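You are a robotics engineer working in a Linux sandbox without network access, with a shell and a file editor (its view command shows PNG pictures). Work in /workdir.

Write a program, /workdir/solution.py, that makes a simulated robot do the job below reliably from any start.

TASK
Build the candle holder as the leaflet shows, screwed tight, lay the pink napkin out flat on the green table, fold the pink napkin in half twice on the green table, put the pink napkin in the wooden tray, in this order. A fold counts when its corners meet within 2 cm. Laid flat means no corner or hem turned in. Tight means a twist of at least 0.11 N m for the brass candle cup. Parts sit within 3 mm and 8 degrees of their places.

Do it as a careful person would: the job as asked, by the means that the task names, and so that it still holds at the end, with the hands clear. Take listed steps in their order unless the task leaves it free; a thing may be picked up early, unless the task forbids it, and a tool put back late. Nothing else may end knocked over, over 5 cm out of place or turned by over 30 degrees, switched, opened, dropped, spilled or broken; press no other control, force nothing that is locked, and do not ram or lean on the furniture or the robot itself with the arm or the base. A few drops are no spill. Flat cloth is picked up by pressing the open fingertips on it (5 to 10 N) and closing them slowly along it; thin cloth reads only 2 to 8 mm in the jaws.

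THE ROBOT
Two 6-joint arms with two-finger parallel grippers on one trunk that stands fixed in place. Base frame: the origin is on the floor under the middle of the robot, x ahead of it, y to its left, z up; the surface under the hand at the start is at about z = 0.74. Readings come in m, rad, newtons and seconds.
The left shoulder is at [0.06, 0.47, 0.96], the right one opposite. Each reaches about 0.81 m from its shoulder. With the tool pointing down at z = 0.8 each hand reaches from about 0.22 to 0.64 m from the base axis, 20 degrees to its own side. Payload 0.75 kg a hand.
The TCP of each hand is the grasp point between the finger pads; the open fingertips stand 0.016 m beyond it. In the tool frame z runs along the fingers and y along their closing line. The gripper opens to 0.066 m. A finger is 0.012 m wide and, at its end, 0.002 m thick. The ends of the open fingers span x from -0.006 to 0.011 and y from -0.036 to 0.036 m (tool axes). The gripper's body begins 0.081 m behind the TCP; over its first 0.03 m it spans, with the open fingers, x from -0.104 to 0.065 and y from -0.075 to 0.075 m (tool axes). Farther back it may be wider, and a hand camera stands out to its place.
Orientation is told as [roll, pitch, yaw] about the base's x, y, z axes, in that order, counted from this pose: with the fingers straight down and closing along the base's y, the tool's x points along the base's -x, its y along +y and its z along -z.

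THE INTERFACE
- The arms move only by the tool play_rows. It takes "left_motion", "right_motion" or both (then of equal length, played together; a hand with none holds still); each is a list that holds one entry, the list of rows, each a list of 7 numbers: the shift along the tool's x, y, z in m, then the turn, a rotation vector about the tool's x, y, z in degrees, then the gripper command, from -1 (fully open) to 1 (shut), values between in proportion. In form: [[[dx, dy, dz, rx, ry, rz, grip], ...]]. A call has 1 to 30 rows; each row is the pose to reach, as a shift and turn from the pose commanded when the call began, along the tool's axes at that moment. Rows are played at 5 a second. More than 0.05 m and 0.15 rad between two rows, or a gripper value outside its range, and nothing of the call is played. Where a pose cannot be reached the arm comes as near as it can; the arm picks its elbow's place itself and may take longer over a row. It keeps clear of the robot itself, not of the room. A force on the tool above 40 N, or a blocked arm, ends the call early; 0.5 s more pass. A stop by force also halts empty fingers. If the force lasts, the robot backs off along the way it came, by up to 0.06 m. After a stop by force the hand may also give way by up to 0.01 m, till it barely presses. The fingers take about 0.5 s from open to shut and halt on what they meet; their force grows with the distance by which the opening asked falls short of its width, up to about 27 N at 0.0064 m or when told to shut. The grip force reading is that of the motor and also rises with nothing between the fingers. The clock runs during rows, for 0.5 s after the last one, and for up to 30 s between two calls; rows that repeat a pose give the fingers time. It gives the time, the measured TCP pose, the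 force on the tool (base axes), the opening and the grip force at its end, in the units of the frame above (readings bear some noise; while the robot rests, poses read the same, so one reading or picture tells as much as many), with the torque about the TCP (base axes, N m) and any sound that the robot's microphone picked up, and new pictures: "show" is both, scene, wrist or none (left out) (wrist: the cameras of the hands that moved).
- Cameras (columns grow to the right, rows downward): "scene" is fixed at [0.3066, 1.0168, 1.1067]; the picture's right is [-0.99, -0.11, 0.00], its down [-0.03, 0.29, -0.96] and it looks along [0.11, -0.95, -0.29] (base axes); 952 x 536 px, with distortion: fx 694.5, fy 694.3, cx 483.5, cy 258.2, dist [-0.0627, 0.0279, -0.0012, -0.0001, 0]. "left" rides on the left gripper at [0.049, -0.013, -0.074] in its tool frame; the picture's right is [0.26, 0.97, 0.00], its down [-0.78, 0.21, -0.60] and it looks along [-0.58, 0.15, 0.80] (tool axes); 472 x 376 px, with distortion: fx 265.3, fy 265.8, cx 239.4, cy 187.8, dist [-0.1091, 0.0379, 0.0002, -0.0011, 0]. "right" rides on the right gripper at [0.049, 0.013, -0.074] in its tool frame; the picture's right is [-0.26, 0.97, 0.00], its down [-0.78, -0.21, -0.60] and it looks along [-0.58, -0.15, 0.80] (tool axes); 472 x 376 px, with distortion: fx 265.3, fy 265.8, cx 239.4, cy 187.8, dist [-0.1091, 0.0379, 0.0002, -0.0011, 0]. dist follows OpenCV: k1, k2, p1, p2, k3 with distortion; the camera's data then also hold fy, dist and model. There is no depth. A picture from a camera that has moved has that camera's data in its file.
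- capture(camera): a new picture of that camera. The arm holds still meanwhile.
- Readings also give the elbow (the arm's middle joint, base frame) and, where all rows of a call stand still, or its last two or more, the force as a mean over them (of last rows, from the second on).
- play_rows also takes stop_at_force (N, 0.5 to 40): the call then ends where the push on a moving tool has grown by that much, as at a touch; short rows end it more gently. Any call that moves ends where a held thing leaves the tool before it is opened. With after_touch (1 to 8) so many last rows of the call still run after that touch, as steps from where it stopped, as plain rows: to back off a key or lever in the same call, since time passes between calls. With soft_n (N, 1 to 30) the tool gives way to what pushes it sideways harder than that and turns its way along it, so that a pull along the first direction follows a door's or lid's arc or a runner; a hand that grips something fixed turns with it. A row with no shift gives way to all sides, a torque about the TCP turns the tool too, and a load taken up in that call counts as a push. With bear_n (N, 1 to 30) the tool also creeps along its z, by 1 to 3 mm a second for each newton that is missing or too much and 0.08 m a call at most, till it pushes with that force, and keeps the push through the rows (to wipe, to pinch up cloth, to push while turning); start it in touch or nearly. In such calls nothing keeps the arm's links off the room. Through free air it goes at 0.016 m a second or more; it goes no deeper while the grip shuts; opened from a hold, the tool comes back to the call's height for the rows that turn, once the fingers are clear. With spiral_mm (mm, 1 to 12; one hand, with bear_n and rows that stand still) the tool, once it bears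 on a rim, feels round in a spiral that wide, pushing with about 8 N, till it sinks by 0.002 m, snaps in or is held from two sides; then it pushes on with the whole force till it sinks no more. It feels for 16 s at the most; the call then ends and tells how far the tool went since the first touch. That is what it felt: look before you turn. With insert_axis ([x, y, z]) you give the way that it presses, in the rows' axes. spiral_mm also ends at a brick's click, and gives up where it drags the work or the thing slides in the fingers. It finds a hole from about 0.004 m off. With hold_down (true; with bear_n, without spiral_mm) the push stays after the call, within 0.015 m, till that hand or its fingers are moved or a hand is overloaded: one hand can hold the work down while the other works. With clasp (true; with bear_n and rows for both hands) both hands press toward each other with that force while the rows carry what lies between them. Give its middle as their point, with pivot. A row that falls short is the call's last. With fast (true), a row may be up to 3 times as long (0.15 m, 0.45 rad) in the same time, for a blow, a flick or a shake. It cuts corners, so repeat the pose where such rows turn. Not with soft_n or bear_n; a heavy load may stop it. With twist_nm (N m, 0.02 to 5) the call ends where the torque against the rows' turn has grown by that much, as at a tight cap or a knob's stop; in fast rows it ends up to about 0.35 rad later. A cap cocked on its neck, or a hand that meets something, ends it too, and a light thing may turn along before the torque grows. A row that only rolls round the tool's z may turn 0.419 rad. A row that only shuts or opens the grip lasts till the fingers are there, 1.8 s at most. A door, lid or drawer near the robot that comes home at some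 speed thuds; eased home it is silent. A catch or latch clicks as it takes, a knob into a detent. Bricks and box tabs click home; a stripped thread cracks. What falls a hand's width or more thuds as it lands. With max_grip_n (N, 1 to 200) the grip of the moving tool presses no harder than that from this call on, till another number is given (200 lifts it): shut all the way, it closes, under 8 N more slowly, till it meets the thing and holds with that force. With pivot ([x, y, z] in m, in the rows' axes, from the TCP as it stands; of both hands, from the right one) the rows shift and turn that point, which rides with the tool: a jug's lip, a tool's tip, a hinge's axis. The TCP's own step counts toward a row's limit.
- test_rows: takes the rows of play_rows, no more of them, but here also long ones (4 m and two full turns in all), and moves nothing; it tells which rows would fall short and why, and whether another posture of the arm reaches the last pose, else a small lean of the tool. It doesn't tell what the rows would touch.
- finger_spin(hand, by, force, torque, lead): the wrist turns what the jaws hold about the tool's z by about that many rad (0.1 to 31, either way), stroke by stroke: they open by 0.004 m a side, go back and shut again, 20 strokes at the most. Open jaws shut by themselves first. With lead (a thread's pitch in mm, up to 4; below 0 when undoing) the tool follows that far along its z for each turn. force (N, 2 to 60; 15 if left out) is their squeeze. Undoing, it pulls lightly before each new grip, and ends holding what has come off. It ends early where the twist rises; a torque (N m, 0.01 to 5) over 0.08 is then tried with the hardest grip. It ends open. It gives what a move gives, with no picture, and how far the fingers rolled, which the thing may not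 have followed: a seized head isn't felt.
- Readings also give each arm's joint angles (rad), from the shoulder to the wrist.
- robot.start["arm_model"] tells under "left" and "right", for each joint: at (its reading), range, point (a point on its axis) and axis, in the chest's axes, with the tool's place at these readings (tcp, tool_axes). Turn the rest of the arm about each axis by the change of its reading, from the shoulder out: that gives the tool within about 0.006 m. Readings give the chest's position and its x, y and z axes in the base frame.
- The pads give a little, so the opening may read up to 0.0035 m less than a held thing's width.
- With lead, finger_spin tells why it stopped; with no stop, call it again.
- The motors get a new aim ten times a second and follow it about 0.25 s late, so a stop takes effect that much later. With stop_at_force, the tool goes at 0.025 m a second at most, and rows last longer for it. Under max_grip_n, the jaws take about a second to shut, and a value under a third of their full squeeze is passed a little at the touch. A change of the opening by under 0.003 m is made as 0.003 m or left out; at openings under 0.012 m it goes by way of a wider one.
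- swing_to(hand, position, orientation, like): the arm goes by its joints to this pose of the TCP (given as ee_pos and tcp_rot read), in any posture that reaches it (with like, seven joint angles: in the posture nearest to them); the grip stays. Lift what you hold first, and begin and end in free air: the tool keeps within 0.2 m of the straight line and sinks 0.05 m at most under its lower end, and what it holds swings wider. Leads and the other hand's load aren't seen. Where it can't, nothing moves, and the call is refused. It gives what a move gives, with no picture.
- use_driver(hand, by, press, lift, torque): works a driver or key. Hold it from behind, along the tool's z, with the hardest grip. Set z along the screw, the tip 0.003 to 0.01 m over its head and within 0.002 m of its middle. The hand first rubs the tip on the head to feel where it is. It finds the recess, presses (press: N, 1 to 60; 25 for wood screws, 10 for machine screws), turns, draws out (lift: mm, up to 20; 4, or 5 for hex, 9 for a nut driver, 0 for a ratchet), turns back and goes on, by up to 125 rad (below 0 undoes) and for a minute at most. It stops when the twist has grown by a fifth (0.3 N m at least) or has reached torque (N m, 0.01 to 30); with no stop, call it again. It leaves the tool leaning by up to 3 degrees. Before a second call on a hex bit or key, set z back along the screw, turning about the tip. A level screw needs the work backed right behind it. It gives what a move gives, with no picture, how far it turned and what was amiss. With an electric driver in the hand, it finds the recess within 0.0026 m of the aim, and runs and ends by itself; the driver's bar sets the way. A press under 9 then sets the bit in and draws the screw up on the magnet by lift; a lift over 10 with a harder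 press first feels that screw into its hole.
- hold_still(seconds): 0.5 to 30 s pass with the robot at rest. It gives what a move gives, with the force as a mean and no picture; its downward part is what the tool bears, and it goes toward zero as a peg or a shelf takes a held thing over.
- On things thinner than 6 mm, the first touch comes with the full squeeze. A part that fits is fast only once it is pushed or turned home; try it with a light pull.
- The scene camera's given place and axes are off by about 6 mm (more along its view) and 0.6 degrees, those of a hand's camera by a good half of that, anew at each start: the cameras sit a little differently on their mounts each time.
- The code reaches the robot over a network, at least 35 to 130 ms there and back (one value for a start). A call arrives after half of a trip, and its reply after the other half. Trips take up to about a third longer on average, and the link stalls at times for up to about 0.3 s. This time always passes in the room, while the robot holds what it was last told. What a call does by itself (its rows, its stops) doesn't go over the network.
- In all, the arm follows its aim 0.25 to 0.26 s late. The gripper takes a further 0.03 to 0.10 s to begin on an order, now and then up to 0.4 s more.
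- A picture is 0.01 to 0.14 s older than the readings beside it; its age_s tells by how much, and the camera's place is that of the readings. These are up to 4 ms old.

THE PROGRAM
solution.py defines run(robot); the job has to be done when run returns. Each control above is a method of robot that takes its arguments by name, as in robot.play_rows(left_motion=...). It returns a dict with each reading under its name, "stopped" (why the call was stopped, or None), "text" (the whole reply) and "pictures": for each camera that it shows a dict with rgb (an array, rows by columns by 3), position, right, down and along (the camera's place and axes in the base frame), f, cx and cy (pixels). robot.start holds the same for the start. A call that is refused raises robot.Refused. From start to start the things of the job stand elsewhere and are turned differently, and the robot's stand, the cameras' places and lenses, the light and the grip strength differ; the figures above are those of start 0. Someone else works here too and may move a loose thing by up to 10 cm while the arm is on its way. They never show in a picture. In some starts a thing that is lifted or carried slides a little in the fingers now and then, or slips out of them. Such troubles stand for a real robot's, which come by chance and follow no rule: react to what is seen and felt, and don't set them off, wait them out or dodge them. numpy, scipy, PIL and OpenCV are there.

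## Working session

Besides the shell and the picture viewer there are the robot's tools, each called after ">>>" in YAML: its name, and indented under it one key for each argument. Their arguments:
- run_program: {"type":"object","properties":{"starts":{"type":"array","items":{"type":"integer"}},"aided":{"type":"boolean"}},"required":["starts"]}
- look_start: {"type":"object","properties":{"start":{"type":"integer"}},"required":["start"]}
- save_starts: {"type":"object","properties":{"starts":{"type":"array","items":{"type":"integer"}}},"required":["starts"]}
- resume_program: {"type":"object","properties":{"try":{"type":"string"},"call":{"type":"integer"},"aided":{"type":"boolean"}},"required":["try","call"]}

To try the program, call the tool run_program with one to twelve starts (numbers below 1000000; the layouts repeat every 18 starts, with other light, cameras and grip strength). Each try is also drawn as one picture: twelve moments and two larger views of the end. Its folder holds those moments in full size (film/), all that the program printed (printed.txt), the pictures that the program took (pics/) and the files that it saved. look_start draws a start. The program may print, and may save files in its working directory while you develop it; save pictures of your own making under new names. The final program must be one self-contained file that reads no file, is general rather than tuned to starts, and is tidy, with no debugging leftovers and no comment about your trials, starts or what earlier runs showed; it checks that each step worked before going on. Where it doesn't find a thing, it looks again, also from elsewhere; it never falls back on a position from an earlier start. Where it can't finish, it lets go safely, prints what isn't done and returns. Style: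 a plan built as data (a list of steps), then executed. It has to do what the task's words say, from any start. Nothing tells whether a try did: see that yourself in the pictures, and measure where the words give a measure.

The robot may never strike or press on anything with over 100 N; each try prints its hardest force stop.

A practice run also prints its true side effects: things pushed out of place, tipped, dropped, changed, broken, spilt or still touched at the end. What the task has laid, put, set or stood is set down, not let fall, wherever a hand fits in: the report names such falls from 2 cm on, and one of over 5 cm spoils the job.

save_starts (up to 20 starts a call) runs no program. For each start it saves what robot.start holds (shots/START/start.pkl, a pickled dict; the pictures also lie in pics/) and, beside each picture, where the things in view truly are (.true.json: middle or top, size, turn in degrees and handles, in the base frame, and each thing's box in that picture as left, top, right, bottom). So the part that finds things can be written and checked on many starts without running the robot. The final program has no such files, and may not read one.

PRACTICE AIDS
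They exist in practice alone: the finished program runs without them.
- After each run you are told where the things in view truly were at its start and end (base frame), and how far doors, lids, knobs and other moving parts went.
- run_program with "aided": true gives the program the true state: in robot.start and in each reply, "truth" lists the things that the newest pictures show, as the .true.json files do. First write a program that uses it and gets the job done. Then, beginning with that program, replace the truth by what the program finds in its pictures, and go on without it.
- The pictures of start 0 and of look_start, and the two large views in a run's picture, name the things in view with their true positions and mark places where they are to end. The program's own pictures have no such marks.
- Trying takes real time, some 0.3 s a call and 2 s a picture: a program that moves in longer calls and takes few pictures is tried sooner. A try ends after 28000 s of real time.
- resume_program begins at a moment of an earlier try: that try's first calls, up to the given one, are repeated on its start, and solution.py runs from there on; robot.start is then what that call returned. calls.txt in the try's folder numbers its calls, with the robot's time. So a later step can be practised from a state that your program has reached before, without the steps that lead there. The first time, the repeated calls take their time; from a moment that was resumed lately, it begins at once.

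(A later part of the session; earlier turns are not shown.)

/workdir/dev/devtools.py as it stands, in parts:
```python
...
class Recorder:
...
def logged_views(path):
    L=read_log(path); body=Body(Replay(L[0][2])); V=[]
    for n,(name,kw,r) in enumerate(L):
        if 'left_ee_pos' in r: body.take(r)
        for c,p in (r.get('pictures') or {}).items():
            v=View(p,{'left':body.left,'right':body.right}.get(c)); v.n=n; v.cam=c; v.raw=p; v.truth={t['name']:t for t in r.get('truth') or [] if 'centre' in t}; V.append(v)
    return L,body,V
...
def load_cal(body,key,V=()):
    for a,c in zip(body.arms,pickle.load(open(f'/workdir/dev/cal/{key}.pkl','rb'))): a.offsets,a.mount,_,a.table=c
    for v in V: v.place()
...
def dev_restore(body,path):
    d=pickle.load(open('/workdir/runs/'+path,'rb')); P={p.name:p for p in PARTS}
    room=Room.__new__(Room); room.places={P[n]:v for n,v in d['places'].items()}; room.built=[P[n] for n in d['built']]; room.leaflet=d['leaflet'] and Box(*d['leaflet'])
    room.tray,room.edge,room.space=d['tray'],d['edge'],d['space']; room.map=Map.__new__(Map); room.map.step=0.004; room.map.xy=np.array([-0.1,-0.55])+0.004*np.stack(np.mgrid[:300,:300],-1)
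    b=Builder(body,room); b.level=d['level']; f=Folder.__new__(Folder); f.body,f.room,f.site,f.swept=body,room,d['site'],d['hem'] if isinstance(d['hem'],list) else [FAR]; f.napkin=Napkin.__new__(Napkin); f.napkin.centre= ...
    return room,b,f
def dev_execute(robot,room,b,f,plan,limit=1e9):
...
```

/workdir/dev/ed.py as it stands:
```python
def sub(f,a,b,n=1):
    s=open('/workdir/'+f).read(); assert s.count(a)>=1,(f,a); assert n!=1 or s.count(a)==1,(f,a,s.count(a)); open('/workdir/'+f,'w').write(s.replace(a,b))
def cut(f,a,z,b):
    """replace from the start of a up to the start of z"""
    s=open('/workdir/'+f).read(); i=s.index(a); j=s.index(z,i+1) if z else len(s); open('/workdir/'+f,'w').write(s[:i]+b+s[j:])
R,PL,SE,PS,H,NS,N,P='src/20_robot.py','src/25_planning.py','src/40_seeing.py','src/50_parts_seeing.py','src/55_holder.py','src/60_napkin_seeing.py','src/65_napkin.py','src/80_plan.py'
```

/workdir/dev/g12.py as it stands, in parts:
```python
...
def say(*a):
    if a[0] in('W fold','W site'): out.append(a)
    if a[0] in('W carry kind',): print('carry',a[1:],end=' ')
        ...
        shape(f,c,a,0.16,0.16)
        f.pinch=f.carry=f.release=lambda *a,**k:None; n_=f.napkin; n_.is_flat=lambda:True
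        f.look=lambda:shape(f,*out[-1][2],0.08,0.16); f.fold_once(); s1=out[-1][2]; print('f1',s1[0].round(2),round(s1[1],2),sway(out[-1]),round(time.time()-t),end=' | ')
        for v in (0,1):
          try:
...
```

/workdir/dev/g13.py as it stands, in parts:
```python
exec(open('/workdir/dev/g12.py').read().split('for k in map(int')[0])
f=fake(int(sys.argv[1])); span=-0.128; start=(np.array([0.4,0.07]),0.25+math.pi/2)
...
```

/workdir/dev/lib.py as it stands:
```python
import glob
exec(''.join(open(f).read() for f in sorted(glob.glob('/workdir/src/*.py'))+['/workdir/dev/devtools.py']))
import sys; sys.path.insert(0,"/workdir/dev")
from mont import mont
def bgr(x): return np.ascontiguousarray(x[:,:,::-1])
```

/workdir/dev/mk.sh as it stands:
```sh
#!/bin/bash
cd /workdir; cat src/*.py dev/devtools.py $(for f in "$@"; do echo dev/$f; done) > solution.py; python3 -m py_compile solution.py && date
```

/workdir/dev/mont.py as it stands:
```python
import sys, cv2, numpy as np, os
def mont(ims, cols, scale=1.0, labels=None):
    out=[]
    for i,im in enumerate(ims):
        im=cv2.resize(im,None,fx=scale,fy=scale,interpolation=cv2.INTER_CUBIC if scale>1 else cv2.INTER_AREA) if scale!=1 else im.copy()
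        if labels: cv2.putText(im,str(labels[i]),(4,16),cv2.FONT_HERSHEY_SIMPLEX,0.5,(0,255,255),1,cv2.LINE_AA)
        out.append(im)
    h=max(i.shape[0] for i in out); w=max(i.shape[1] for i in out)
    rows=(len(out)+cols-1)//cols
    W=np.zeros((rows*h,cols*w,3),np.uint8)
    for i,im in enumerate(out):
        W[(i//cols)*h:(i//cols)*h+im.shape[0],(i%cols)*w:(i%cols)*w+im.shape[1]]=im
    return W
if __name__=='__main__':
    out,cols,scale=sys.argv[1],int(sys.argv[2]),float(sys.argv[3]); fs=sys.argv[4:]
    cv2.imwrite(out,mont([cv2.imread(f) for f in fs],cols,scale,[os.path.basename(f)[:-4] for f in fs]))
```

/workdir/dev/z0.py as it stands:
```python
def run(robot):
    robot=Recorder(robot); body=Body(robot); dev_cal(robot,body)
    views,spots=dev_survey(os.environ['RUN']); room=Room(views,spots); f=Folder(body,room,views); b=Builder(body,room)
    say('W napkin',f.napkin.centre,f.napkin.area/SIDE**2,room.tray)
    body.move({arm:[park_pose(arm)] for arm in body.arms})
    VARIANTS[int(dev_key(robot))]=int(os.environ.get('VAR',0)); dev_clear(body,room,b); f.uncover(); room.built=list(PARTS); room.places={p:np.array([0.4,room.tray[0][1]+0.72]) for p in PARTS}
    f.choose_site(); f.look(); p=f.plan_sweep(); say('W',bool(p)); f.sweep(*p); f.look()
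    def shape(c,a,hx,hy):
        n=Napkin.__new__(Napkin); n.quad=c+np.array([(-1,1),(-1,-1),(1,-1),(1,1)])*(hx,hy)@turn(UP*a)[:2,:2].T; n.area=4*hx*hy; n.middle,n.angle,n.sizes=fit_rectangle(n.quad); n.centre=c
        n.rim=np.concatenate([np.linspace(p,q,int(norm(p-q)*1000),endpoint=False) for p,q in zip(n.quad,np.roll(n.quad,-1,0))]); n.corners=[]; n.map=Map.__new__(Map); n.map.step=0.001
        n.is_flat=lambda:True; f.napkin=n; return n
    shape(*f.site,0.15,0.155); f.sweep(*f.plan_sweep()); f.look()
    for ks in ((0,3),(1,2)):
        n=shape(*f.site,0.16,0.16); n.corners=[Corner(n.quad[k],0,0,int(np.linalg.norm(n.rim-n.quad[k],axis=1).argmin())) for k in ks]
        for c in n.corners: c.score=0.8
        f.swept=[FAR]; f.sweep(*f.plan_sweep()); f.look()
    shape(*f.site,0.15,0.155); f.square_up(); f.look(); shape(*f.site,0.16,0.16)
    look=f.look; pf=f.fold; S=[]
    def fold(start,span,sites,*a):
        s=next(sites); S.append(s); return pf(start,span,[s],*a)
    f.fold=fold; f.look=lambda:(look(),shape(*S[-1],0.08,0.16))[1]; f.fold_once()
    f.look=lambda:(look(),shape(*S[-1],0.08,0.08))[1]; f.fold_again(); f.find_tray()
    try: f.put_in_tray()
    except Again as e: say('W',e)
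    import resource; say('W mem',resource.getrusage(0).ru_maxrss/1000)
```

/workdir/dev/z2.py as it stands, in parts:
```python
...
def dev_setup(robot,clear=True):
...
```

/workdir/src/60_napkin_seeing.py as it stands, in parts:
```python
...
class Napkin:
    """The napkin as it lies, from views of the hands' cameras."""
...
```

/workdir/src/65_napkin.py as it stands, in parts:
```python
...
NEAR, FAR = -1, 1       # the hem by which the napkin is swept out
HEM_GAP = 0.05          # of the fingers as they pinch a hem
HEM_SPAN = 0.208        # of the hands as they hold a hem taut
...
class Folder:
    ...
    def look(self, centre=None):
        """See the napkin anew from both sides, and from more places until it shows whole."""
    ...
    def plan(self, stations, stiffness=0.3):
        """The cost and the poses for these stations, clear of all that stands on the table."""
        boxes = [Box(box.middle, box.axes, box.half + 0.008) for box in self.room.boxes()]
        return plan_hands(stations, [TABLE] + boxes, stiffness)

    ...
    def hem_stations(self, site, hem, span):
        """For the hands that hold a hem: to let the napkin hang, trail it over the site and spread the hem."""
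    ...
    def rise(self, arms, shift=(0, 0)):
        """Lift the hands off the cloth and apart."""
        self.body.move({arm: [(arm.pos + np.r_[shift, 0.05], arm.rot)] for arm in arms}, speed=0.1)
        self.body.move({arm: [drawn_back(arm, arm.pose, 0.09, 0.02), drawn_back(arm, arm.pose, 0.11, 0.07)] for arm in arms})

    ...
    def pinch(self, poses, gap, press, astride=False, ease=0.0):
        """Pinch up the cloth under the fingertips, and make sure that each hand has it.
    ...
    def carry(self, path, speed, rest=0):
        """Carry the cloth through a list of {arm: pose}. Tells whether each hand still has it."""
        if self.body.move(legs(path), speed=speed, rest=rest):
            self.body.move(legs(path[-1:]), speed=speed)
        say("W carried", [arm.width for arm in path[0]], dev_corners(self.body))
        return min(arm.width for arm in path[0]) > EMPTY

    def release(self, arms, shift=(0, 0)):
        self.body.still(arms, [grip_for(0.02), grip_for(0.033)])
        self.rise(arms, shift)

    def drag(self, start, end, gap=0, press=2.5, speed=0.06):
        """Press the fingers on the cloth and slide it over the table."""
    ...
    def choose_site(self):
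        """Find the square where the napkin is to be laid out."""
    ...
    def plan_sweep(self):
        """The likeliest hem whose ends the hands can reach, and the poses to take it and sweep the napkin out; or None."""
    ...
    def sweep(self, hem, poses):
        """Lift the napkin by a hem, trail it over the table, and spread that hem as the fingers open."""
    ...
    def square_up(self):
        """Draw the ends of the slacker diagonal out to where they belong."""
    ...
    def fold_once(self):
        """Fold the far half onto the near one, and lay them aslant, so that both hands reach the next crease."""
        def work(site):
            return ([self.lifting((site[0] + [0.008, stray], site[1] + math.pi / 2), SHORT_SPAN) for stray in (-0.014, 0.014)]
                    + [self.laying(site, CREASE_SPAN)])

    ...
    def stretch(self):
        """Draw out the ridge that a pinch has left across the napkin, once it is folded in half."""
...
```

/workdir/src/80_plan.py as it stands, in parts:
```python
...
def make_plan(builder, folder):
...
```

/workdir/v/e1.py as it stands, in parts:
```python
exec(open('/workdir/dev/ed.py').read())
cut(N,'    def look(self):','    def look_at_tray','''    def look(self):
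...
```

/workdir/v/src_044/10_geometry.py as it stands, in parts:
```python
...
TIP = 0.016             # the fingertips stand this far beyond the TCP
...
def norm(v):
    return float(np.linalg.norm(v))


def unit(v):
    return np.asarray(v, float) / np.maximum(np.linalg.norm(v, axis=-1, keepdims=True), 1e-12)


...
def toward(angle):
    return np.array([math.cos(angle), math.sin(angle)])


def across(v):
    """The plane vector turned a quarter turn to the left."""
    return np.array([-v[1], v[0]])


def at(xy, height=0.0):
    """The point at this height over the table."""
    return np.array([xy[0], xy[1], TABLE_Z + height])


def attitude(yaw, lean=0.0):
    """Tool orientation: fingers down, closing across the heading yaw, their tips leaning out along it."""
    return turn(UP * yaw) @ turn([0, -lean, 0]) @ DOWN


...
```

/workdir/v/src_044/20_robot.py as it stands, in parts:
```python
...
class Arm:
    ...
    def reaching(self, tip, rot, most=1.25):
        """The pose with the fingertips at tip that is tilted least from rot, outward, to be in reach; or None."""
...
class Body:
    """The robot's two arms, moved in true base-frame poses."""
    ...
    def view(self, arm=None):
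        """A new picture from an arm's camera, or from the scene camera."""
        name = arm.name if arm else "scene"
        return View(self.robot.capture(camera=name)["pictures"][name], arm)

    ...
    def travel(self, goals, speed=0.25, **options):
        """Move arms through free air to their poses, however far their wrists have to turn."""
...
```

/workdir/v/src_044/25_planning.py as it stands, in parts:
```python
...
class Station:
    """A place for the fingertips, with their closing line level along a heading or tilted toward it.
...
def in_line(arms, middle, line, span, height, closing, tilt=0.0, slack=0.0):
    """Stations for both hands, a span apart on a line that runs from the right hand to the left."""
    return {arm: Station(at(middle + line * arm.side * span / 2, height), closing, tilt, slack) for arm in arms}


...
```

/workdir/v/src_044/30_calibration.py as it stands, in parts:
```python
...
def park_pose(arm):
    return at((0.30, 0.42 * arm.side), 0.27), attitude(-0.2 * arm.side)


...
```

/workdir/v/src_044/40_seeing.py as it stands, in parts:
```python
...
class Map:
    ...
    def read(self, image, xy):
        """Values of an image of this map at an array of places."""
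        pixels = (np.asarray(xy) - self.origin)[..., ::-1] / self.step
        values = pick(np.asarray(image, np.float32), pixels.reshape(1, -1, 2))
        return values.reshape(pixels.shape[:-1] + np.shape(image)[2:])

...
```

View /workdir/v/b.png

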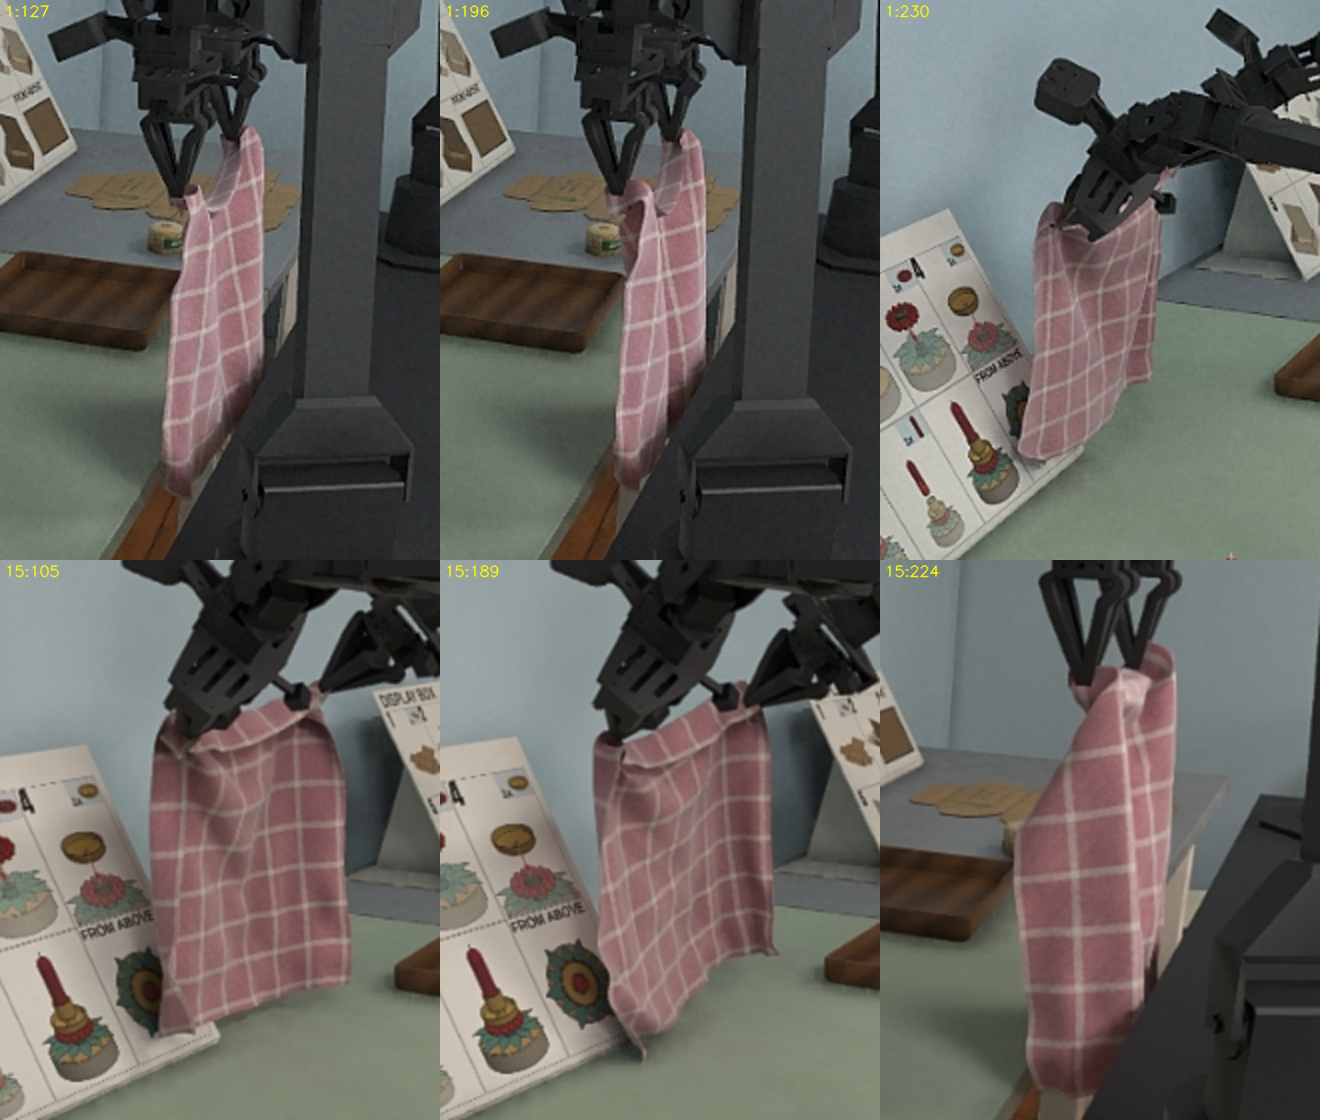

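View /workdir/v/a.png

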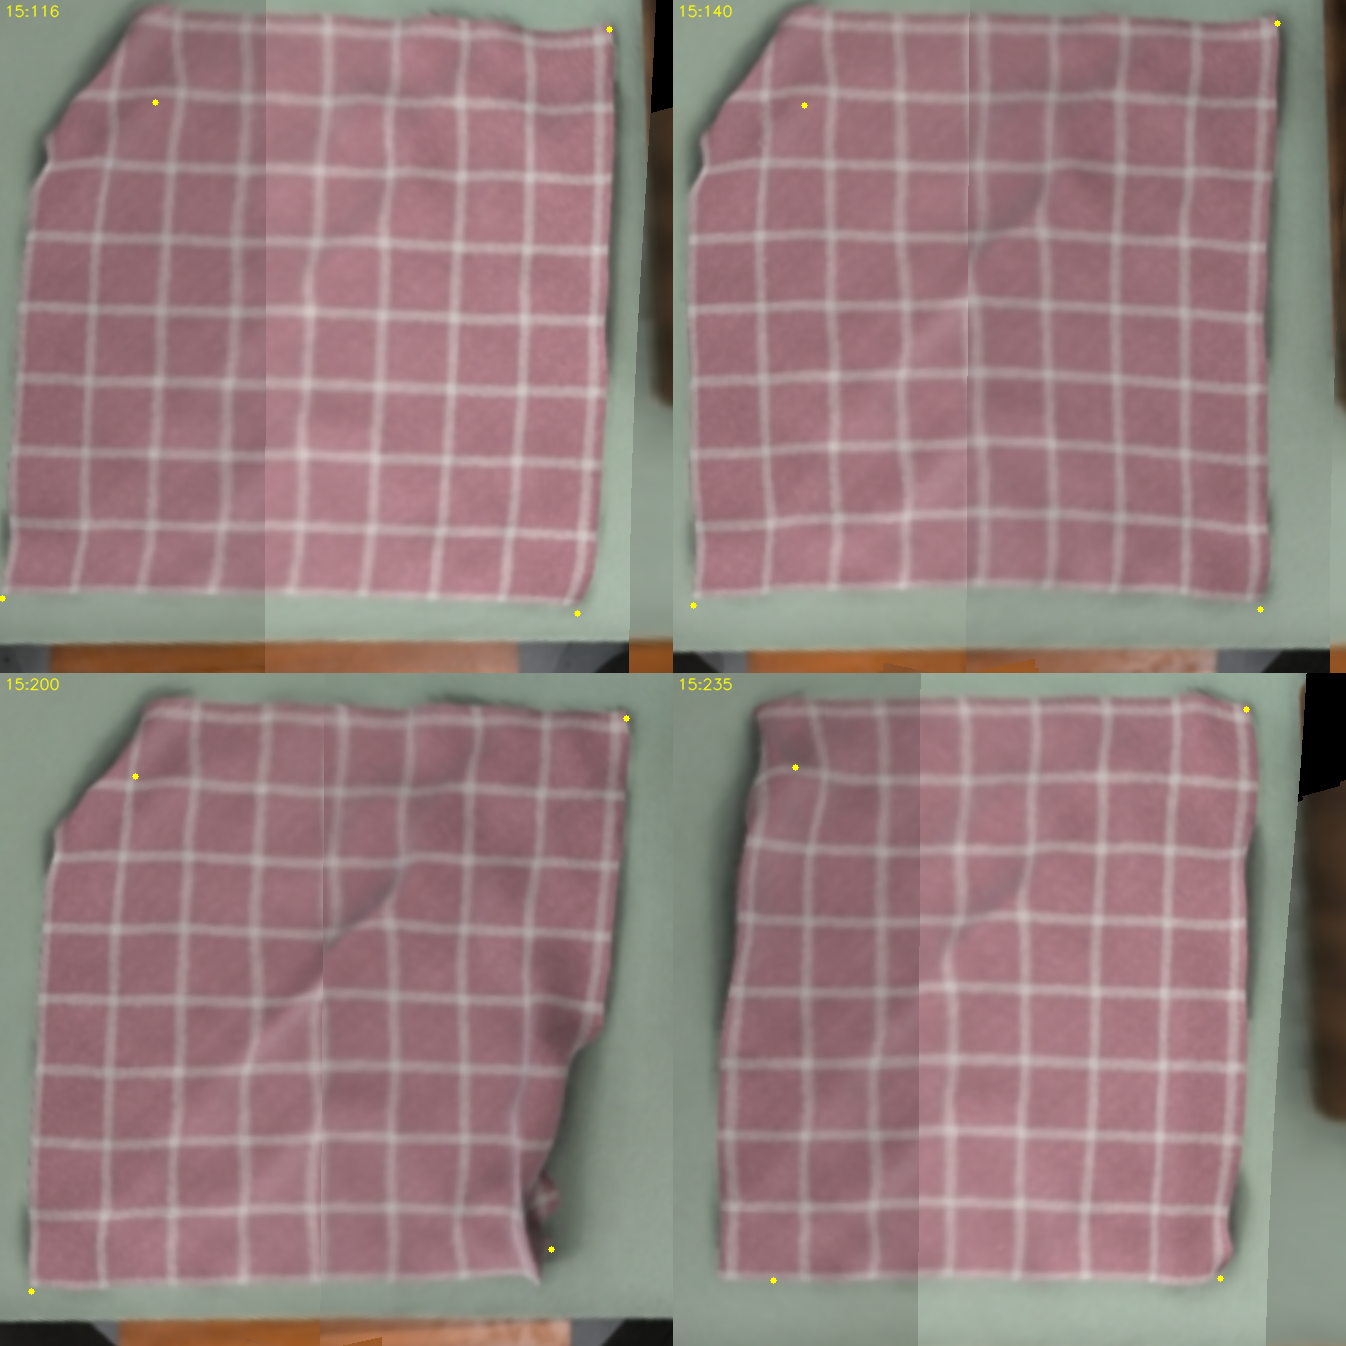

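```bash
cd /workdir; ls runs/044_start1/state*; python3 - <<'E'
exec(open('/workdir/dev/ed.py').read())
for f in ('dev/z0.py','dev/g12.py'):
    sub(f,"n.map.step=0.001\n","n.map.step=0.001\n"+("        " if f=='dev/z0.py' else "    ")+"n.chord=lambda xy,w:(lambda h:(xy-((xy-c)@w+h)*w,xy+(h-(xy-c)@w)*w))(hx if abs(w@toward(a))>0.7 else hy)\n")
sub('dev/z0.py',"f.look=lambda:(look(),shape(*S[-1],0.08,0.16))[1]; f.fold_once()","f.look=lambda c=None:(look(),shape(*S[-1],0.08,0.16))[1]; f.fold_once(); f.stretch()")
sub('dev/z0.py',"f.look=lambda:(look(),shape(*S[-1],0.08,0.08))","f.look=lambda c=None:(look(),shape(*S[-1],0.08,0.08))")
sub('dev/g12.py',"f.look=lambda:","f.look=lambda c=None:",2)
E
cat > dev/z7.py <<'E'
KEYS=[4,22,40,58,11,29,47,65,0,10,3,8]
VARIANTS=dict(zip(KEYS,[0,1,2,3,3,2,1,0,2,3,0,1]))
def close_ups(f,xy):
    body=f.body; arm=body.left; body.travel({body.right:park_pose(body.right)})
    for yaw in (-1.2,-0.3):
        body.travel({arm:arm.reaching(at(xy-0.035*toward(yaw),0.05),attitude(yaw,-0.1))},grip=-1); body.view(arm)
    f.rise([arm])
def tuck(f,k):
    q=f.napkin.quad; M=q[k-1]+q[k-3]-q[k-2]; rim=f.napkin.rim; R=rim[np.linalg.norm(rim-M,axis=1).argmin()]
    way=unit(q[k-2]-M); say('W tuck',M,R); return R,way
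def one(f,a,b,press):
    f.drag(*f.plan([{f.body.left:Station(at(xy,0.001),math.pi/2,0,0.6)} for xy in (a,b)])[1],press=press)
def flip(f):
    f.swept=[NEAR,NEAR]; hem,poses=f.plan_sweep(); arms=f.body.arms
    st=[{arm:Station(poses[0][arm][0]+TIP*poses[0][arm][1][:,2],math.pi/2) for arm in arms}]+f.hem_stations(f.site,-hem,HEM_SPAN)[:-2]
    c,a=f.site; st.insert(1,in_line(arms,c+toward(a)*hem*0.16,across(toward(a)),HEM_SPAN,0.1,a+math.pi/2,0,0.6))
    poses=f.plan(st)[1]; f.pinch(poses[0],HEM_GAP,7); f.carry(poses[1:4],0.15,rest=3); f.carry(poses[4:],0.14); f.release(arms)
def experiment(robot):
    robot=Recorder(robot); body=Body(robot); load_cal(body,'1'); room,b,f=dev_restore(body,'044_start1/state048.pkl'); f.choose_site()
    f.look(np.array([0.45,0])); R,way=tuck(f,0); close_ups(f,R)
    one(f,R+0.012*way,R+0.045*way,2); f.look(); close_ups(f,R+0.02*way)
    flip(f); f.look(); R,way=tuck(f,3); close_ups(f,R)
    f.square_up(); f.look()
    f.swept=[FAR,FAR]; f.sweep(*f.plan_sweep()); f.look()
def run(robot):
    if robot.start['t']>0.5: return experiment(robot)
    robot,body,room,b,f=dev_setup(robot)
    dev_execute(robot,room,b,f,make_plan(b,f)[9:13],900)
E
dev/mk.sh z2.py z0.py; RUN=038_start11 VAR=3 python3 dev/fake.py 038_start11 2,3,5,6,8,9,17,19,21,22 | grep -E '!!!|Error|^W|File' | cut -c1-170 | tail -32; python3 dev/g12.py 0 3 4 8 10 11 6 17
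```

```text
runs/044_start1/state028.pkl
runs/044_start1/state045.pkl
runs/044_start1/state252.pkl
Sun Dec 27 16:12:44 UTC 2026
W fold (array([0.412, 0.   ]), 0.0) (array([0.395, 0.07 ]), 0.28) 0.286 [[-0.0, -0.0, -0.0, -0.0, -0.0, -0.0, -0.0], [-0.0, -0.0, -0.0, -0.0, -0.0, -0.0, -0.0]]
W line left [0. 0.]
W line right [-0.  0.]
W e [array([ 2.9, -3.2,  1.4]), array([2.3, 2.5, 1.3])]
W e [array([-0.7,  0.7,  1.2]), array([-0.2, -0.2,  1.3])]
W pinch [0, -1] [0.002, 0.002] [0.002, 0.002]
W carried [0.002, 0.002] [[436, 31, 1], [473, -26, 8], [392, -87, 1], [309, 135, 1]]
W carried [0.002, 0.002] [[436, 31, 1], [473, -26, 8], [392, -87, 1], [309, 135, 1]]
W taut [array([ 0.7, -0.1, -0.1]), array([ 0.2, -0.1, -0.8])] 292
W carried [0.002, 0.002] [[436, 31, 1], [473, -26, 8], [392, -87, 1], [309, 135, 1]]
W down [array([-1.,  1., -1.]), array([-2., -2., -1.])] [array([ 1., -0., -0.]), array([ 0., -0., -1.])]
W slid [array([-2.,  1., -1.]), array([-3., -2., -1.])] [array([ 1., -0., -0.]), array([ 0., -0., -1.])]
W slid [array([-2.,  1., -1.]), array([-3., -2., -1.])] [array([ 1., -0., -0.]), array([ 0., -0., -1.])]
W slid [array([-2.,  1., -1.]), array([-3., -2., -1.])] [array([ 1., -0., -0.]), array([ 0., -0., -1.])]
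W fold (array([0.3979, 0.0708]), 1.8507962901158654) (array([0.39, 0.  ]), 2.941592653589793) -0.118 [[0.3, 0.3, 0.3, 0.3, 0.3, 0.3, 0.3], [-0.4, -0.4, -0.4, -0.4, -0.4, 
W line left [-0.0028  0.0096]
W line right [-0.  0.]
W e [array([0.5, 2.6, 2.2]), array([ 4.6, -3.4,  2.8])]
W e [array([-1.1,  0.3,  1.6]), array([ 1.9, -0.2,  3.9])]
W pinch [0, -1] [0.002, 0.002] [0.002, 0.002]
W carried [0.002, 0.002] [[436, 31, 1], [473, -26, 8], [392, -87, 1], [309, 135, 1]]
W carried [0.002, 0.002] [[436, 31, 1], [473, -26, 8], [392, -87, 1], [309, 135, 1]]
W taut [array([ 0.7, -0.1, -0.1]), array([ 0.2, -0.1, -0.8])] 130
W carried [0.002, 0.002] [[436, 31, 1], [473, -26, 8], [392, -87, 1], [309, 135, 1]]
W tray (array([ 0.4138, -0.3315]), 0.0) (array([ 0.4206, -0.3525]), 0.06758346758542877) [0.422, -0.355, 0.754]
W carry kind 5.3 [(1.37, -2.36), (1.98, -0.79)]
W pinch [-1] [0.002] [0.002]
W carried [0.002] [[436, 31, 1], [473, -26, 8], [392, -87, 1], [309, 135, 1]]
W carried [0.002] [[436, 31, 1], [473, -26, 8], [392, -87, 1], [309, 135, 1]]
W carried [0.002] [[436, 31, 1], [473, -26, 8], [392, -87, 1], [309, 135, 1]]
W the napkin is not in view
W mem 799.328
0 site [0.41 0.  ] 0.0 | Traceback (most recent call last):
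  File "/workdir/dev/g12.py", line 31, in <module>
    f.look=lambda c=None:shape(f,*out[-1][2],0.08,0.16); f.fold_once(); s1=out[-1][2]; print('f1',s1[0].round(2),round(s1[1],2),sway(out[-1]),round(time.time()-t),end=' | ')
                                                         ~~~~~~~~~~~^^
  File "<string>", line 2187, in fold_once
  File "<string>", line 2416, in dev_variant
  File "<string>", line 2359, in dev_key
IndexError: list index out of range
```

```bash
cd /workdir; sed -i 's/state048/state045/' dev/z7.py; sed -i 's/^out=\[\]$/out=[]; dev_variant=lambda b:0/; s/for v in (0,1):/for v in (0,):/; s/f.pinch=f.carry=f.release=/body.view=f.pinch=f.carry=f.release=/' dev/g12.py; python3 dev/g12.py 0 3 4 8 10 11 6 17; cat > dev/t7.py <<'E'
exec(open('/workdir/dev/lib.py').read()); exec(open('/workdir/dev/z7.py').read())
L,b,V=logged_views('runs/044_start1'); load_cal(b,'1',V); room,_,f=dev_restore(b,'044_start1/state045.pkl'); f.choose_site()
f.napkin=Napkin([v for v in V if 206<=v.n<=207 and v.arm],np.array([0.45,0])); R,way=tuck(f,0); print(R,way)
f.drag=f.pinch=f.carry=f.release=lambda *a,**k:print('ok',len(a))
one(f,R+0.012*way,R+0.045*way,2); flip(f)
for xy in (R,R+0.02*way,np.array([0.6,0.15])): print([b.left.reaching(at(xy-0.035*toward(yaw),0.05),attitude(yaw,-0.1)) is not None for yaw in (-1.2,-0.3)])
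E
python3 dev/t7.py
```

```text
0 site [0.41 0.  ] 0.0 | f1 [0.38 0.07] 0.18 [0.0, 0.0] 6 | f2 [0.39 0.  ] 2.94 [0.0, 0.0] carry (5.3, [(1.26, -2.27), (2.01, -0.7)]) 12
3 site [0.46 0.  ] 0.0 | f1 [0.4  0.05] 0.08 [0.0, 0.0] 6 | f2 [0.39 0.02] 2.94 [0.0, 0.1] carry (5.3, [(1.5, -0.98), (1.54, -2.55)]) 13
4 site [0.41 0.06] 0.0 | f1 [0.38 0.07] 0.18 [0.0, 0.0] 8 | f2 [0.39 0.  ] 2.94 [0.0, 0.0] carry (5.3, [(0.67, -1.03), (1.44, -1.03)]) 15
8 site [0.41 0.  ] 0.0 | f1 [0.4  0.04] 0.08 [0.0, 0.0] 12 | FAILED napkin lies out  17
10 site [0.5 0. ] 0.0 | f1 [0.43 0.07] 0.08 [0.0, 0.0] 8 | f2 [ 0.42 -0.02] 3.14 [0.3, 0.2] carry (5.5, [(1.02, -0.99), (1.78, -2.57)]) 15
11 site [0.41 0.  ] 0.0 | f1 [0.38 0.07] 0.18 [0.0, 0.0] 8 | f2 [0.39 0.  ] 2.94 [0.0, 0.0] carry (5.3, [(1.3, -2.29), (1.97, -0.72)]) 13
6 site [ 0.4  -0.03] 0.2 | f1 [0.38 0.07] 0.18 [0.0, 0.0] 7 | f2 [0.38 0.  ] 2.94 [0.0, 0.0] carry (5.3, [(1.38, -2.37), (1.65, -0.8)]) 12
17 site [0.4 0. ] 0.0 | f1 [0.38 0.07] 0.18 [0.0, 0.0] 9 | f2 [0.39 0.  ] 2.94 [0.0, 0.0] carry (5.3, [(1.32, -2.32), (2.11, -2.32)]) 15
W site (array([0.462, 0.   ]), 0.0)
W tuck [0.296  0.1641] [0.3078 0.1397]
[0.3078 0.1397] [ 0.7117 -0.7025]
ok 2
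W sweep 1 319 0 0.01 7.06 [0.608  0.1312] [ 0.611 -0.124]
ok 3
ok 2
ok 2
ok 1
[True, True]
[True, True]
[True, True]
```

```bash
cd /workdir; sed -i 's/site\[0\] + \[0.008, stray\]/site[0] + [0.004, stray]/' src/65_napkin.py; python3 dev/g12.py 8 3; dev/mk.sh z2.py z7.py
```

```text
8 site [0.41 0.  ] 0.0 | f1 [0.41 0.04] 0.18 [0.0, 0.0] 15 | FAILED napkin lies out  22
3 site [0.46 0.  ] 0.0 | f1 [0.4  0.05] 0.08 [0.0, 0.0] 11 | f2 [0.39 0.02] 2.94 [0.0, 0.1] carry (5.3, [(1.5, -0.98), (1.54, -2.55)]) 20
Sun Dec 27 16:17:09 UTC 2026
```

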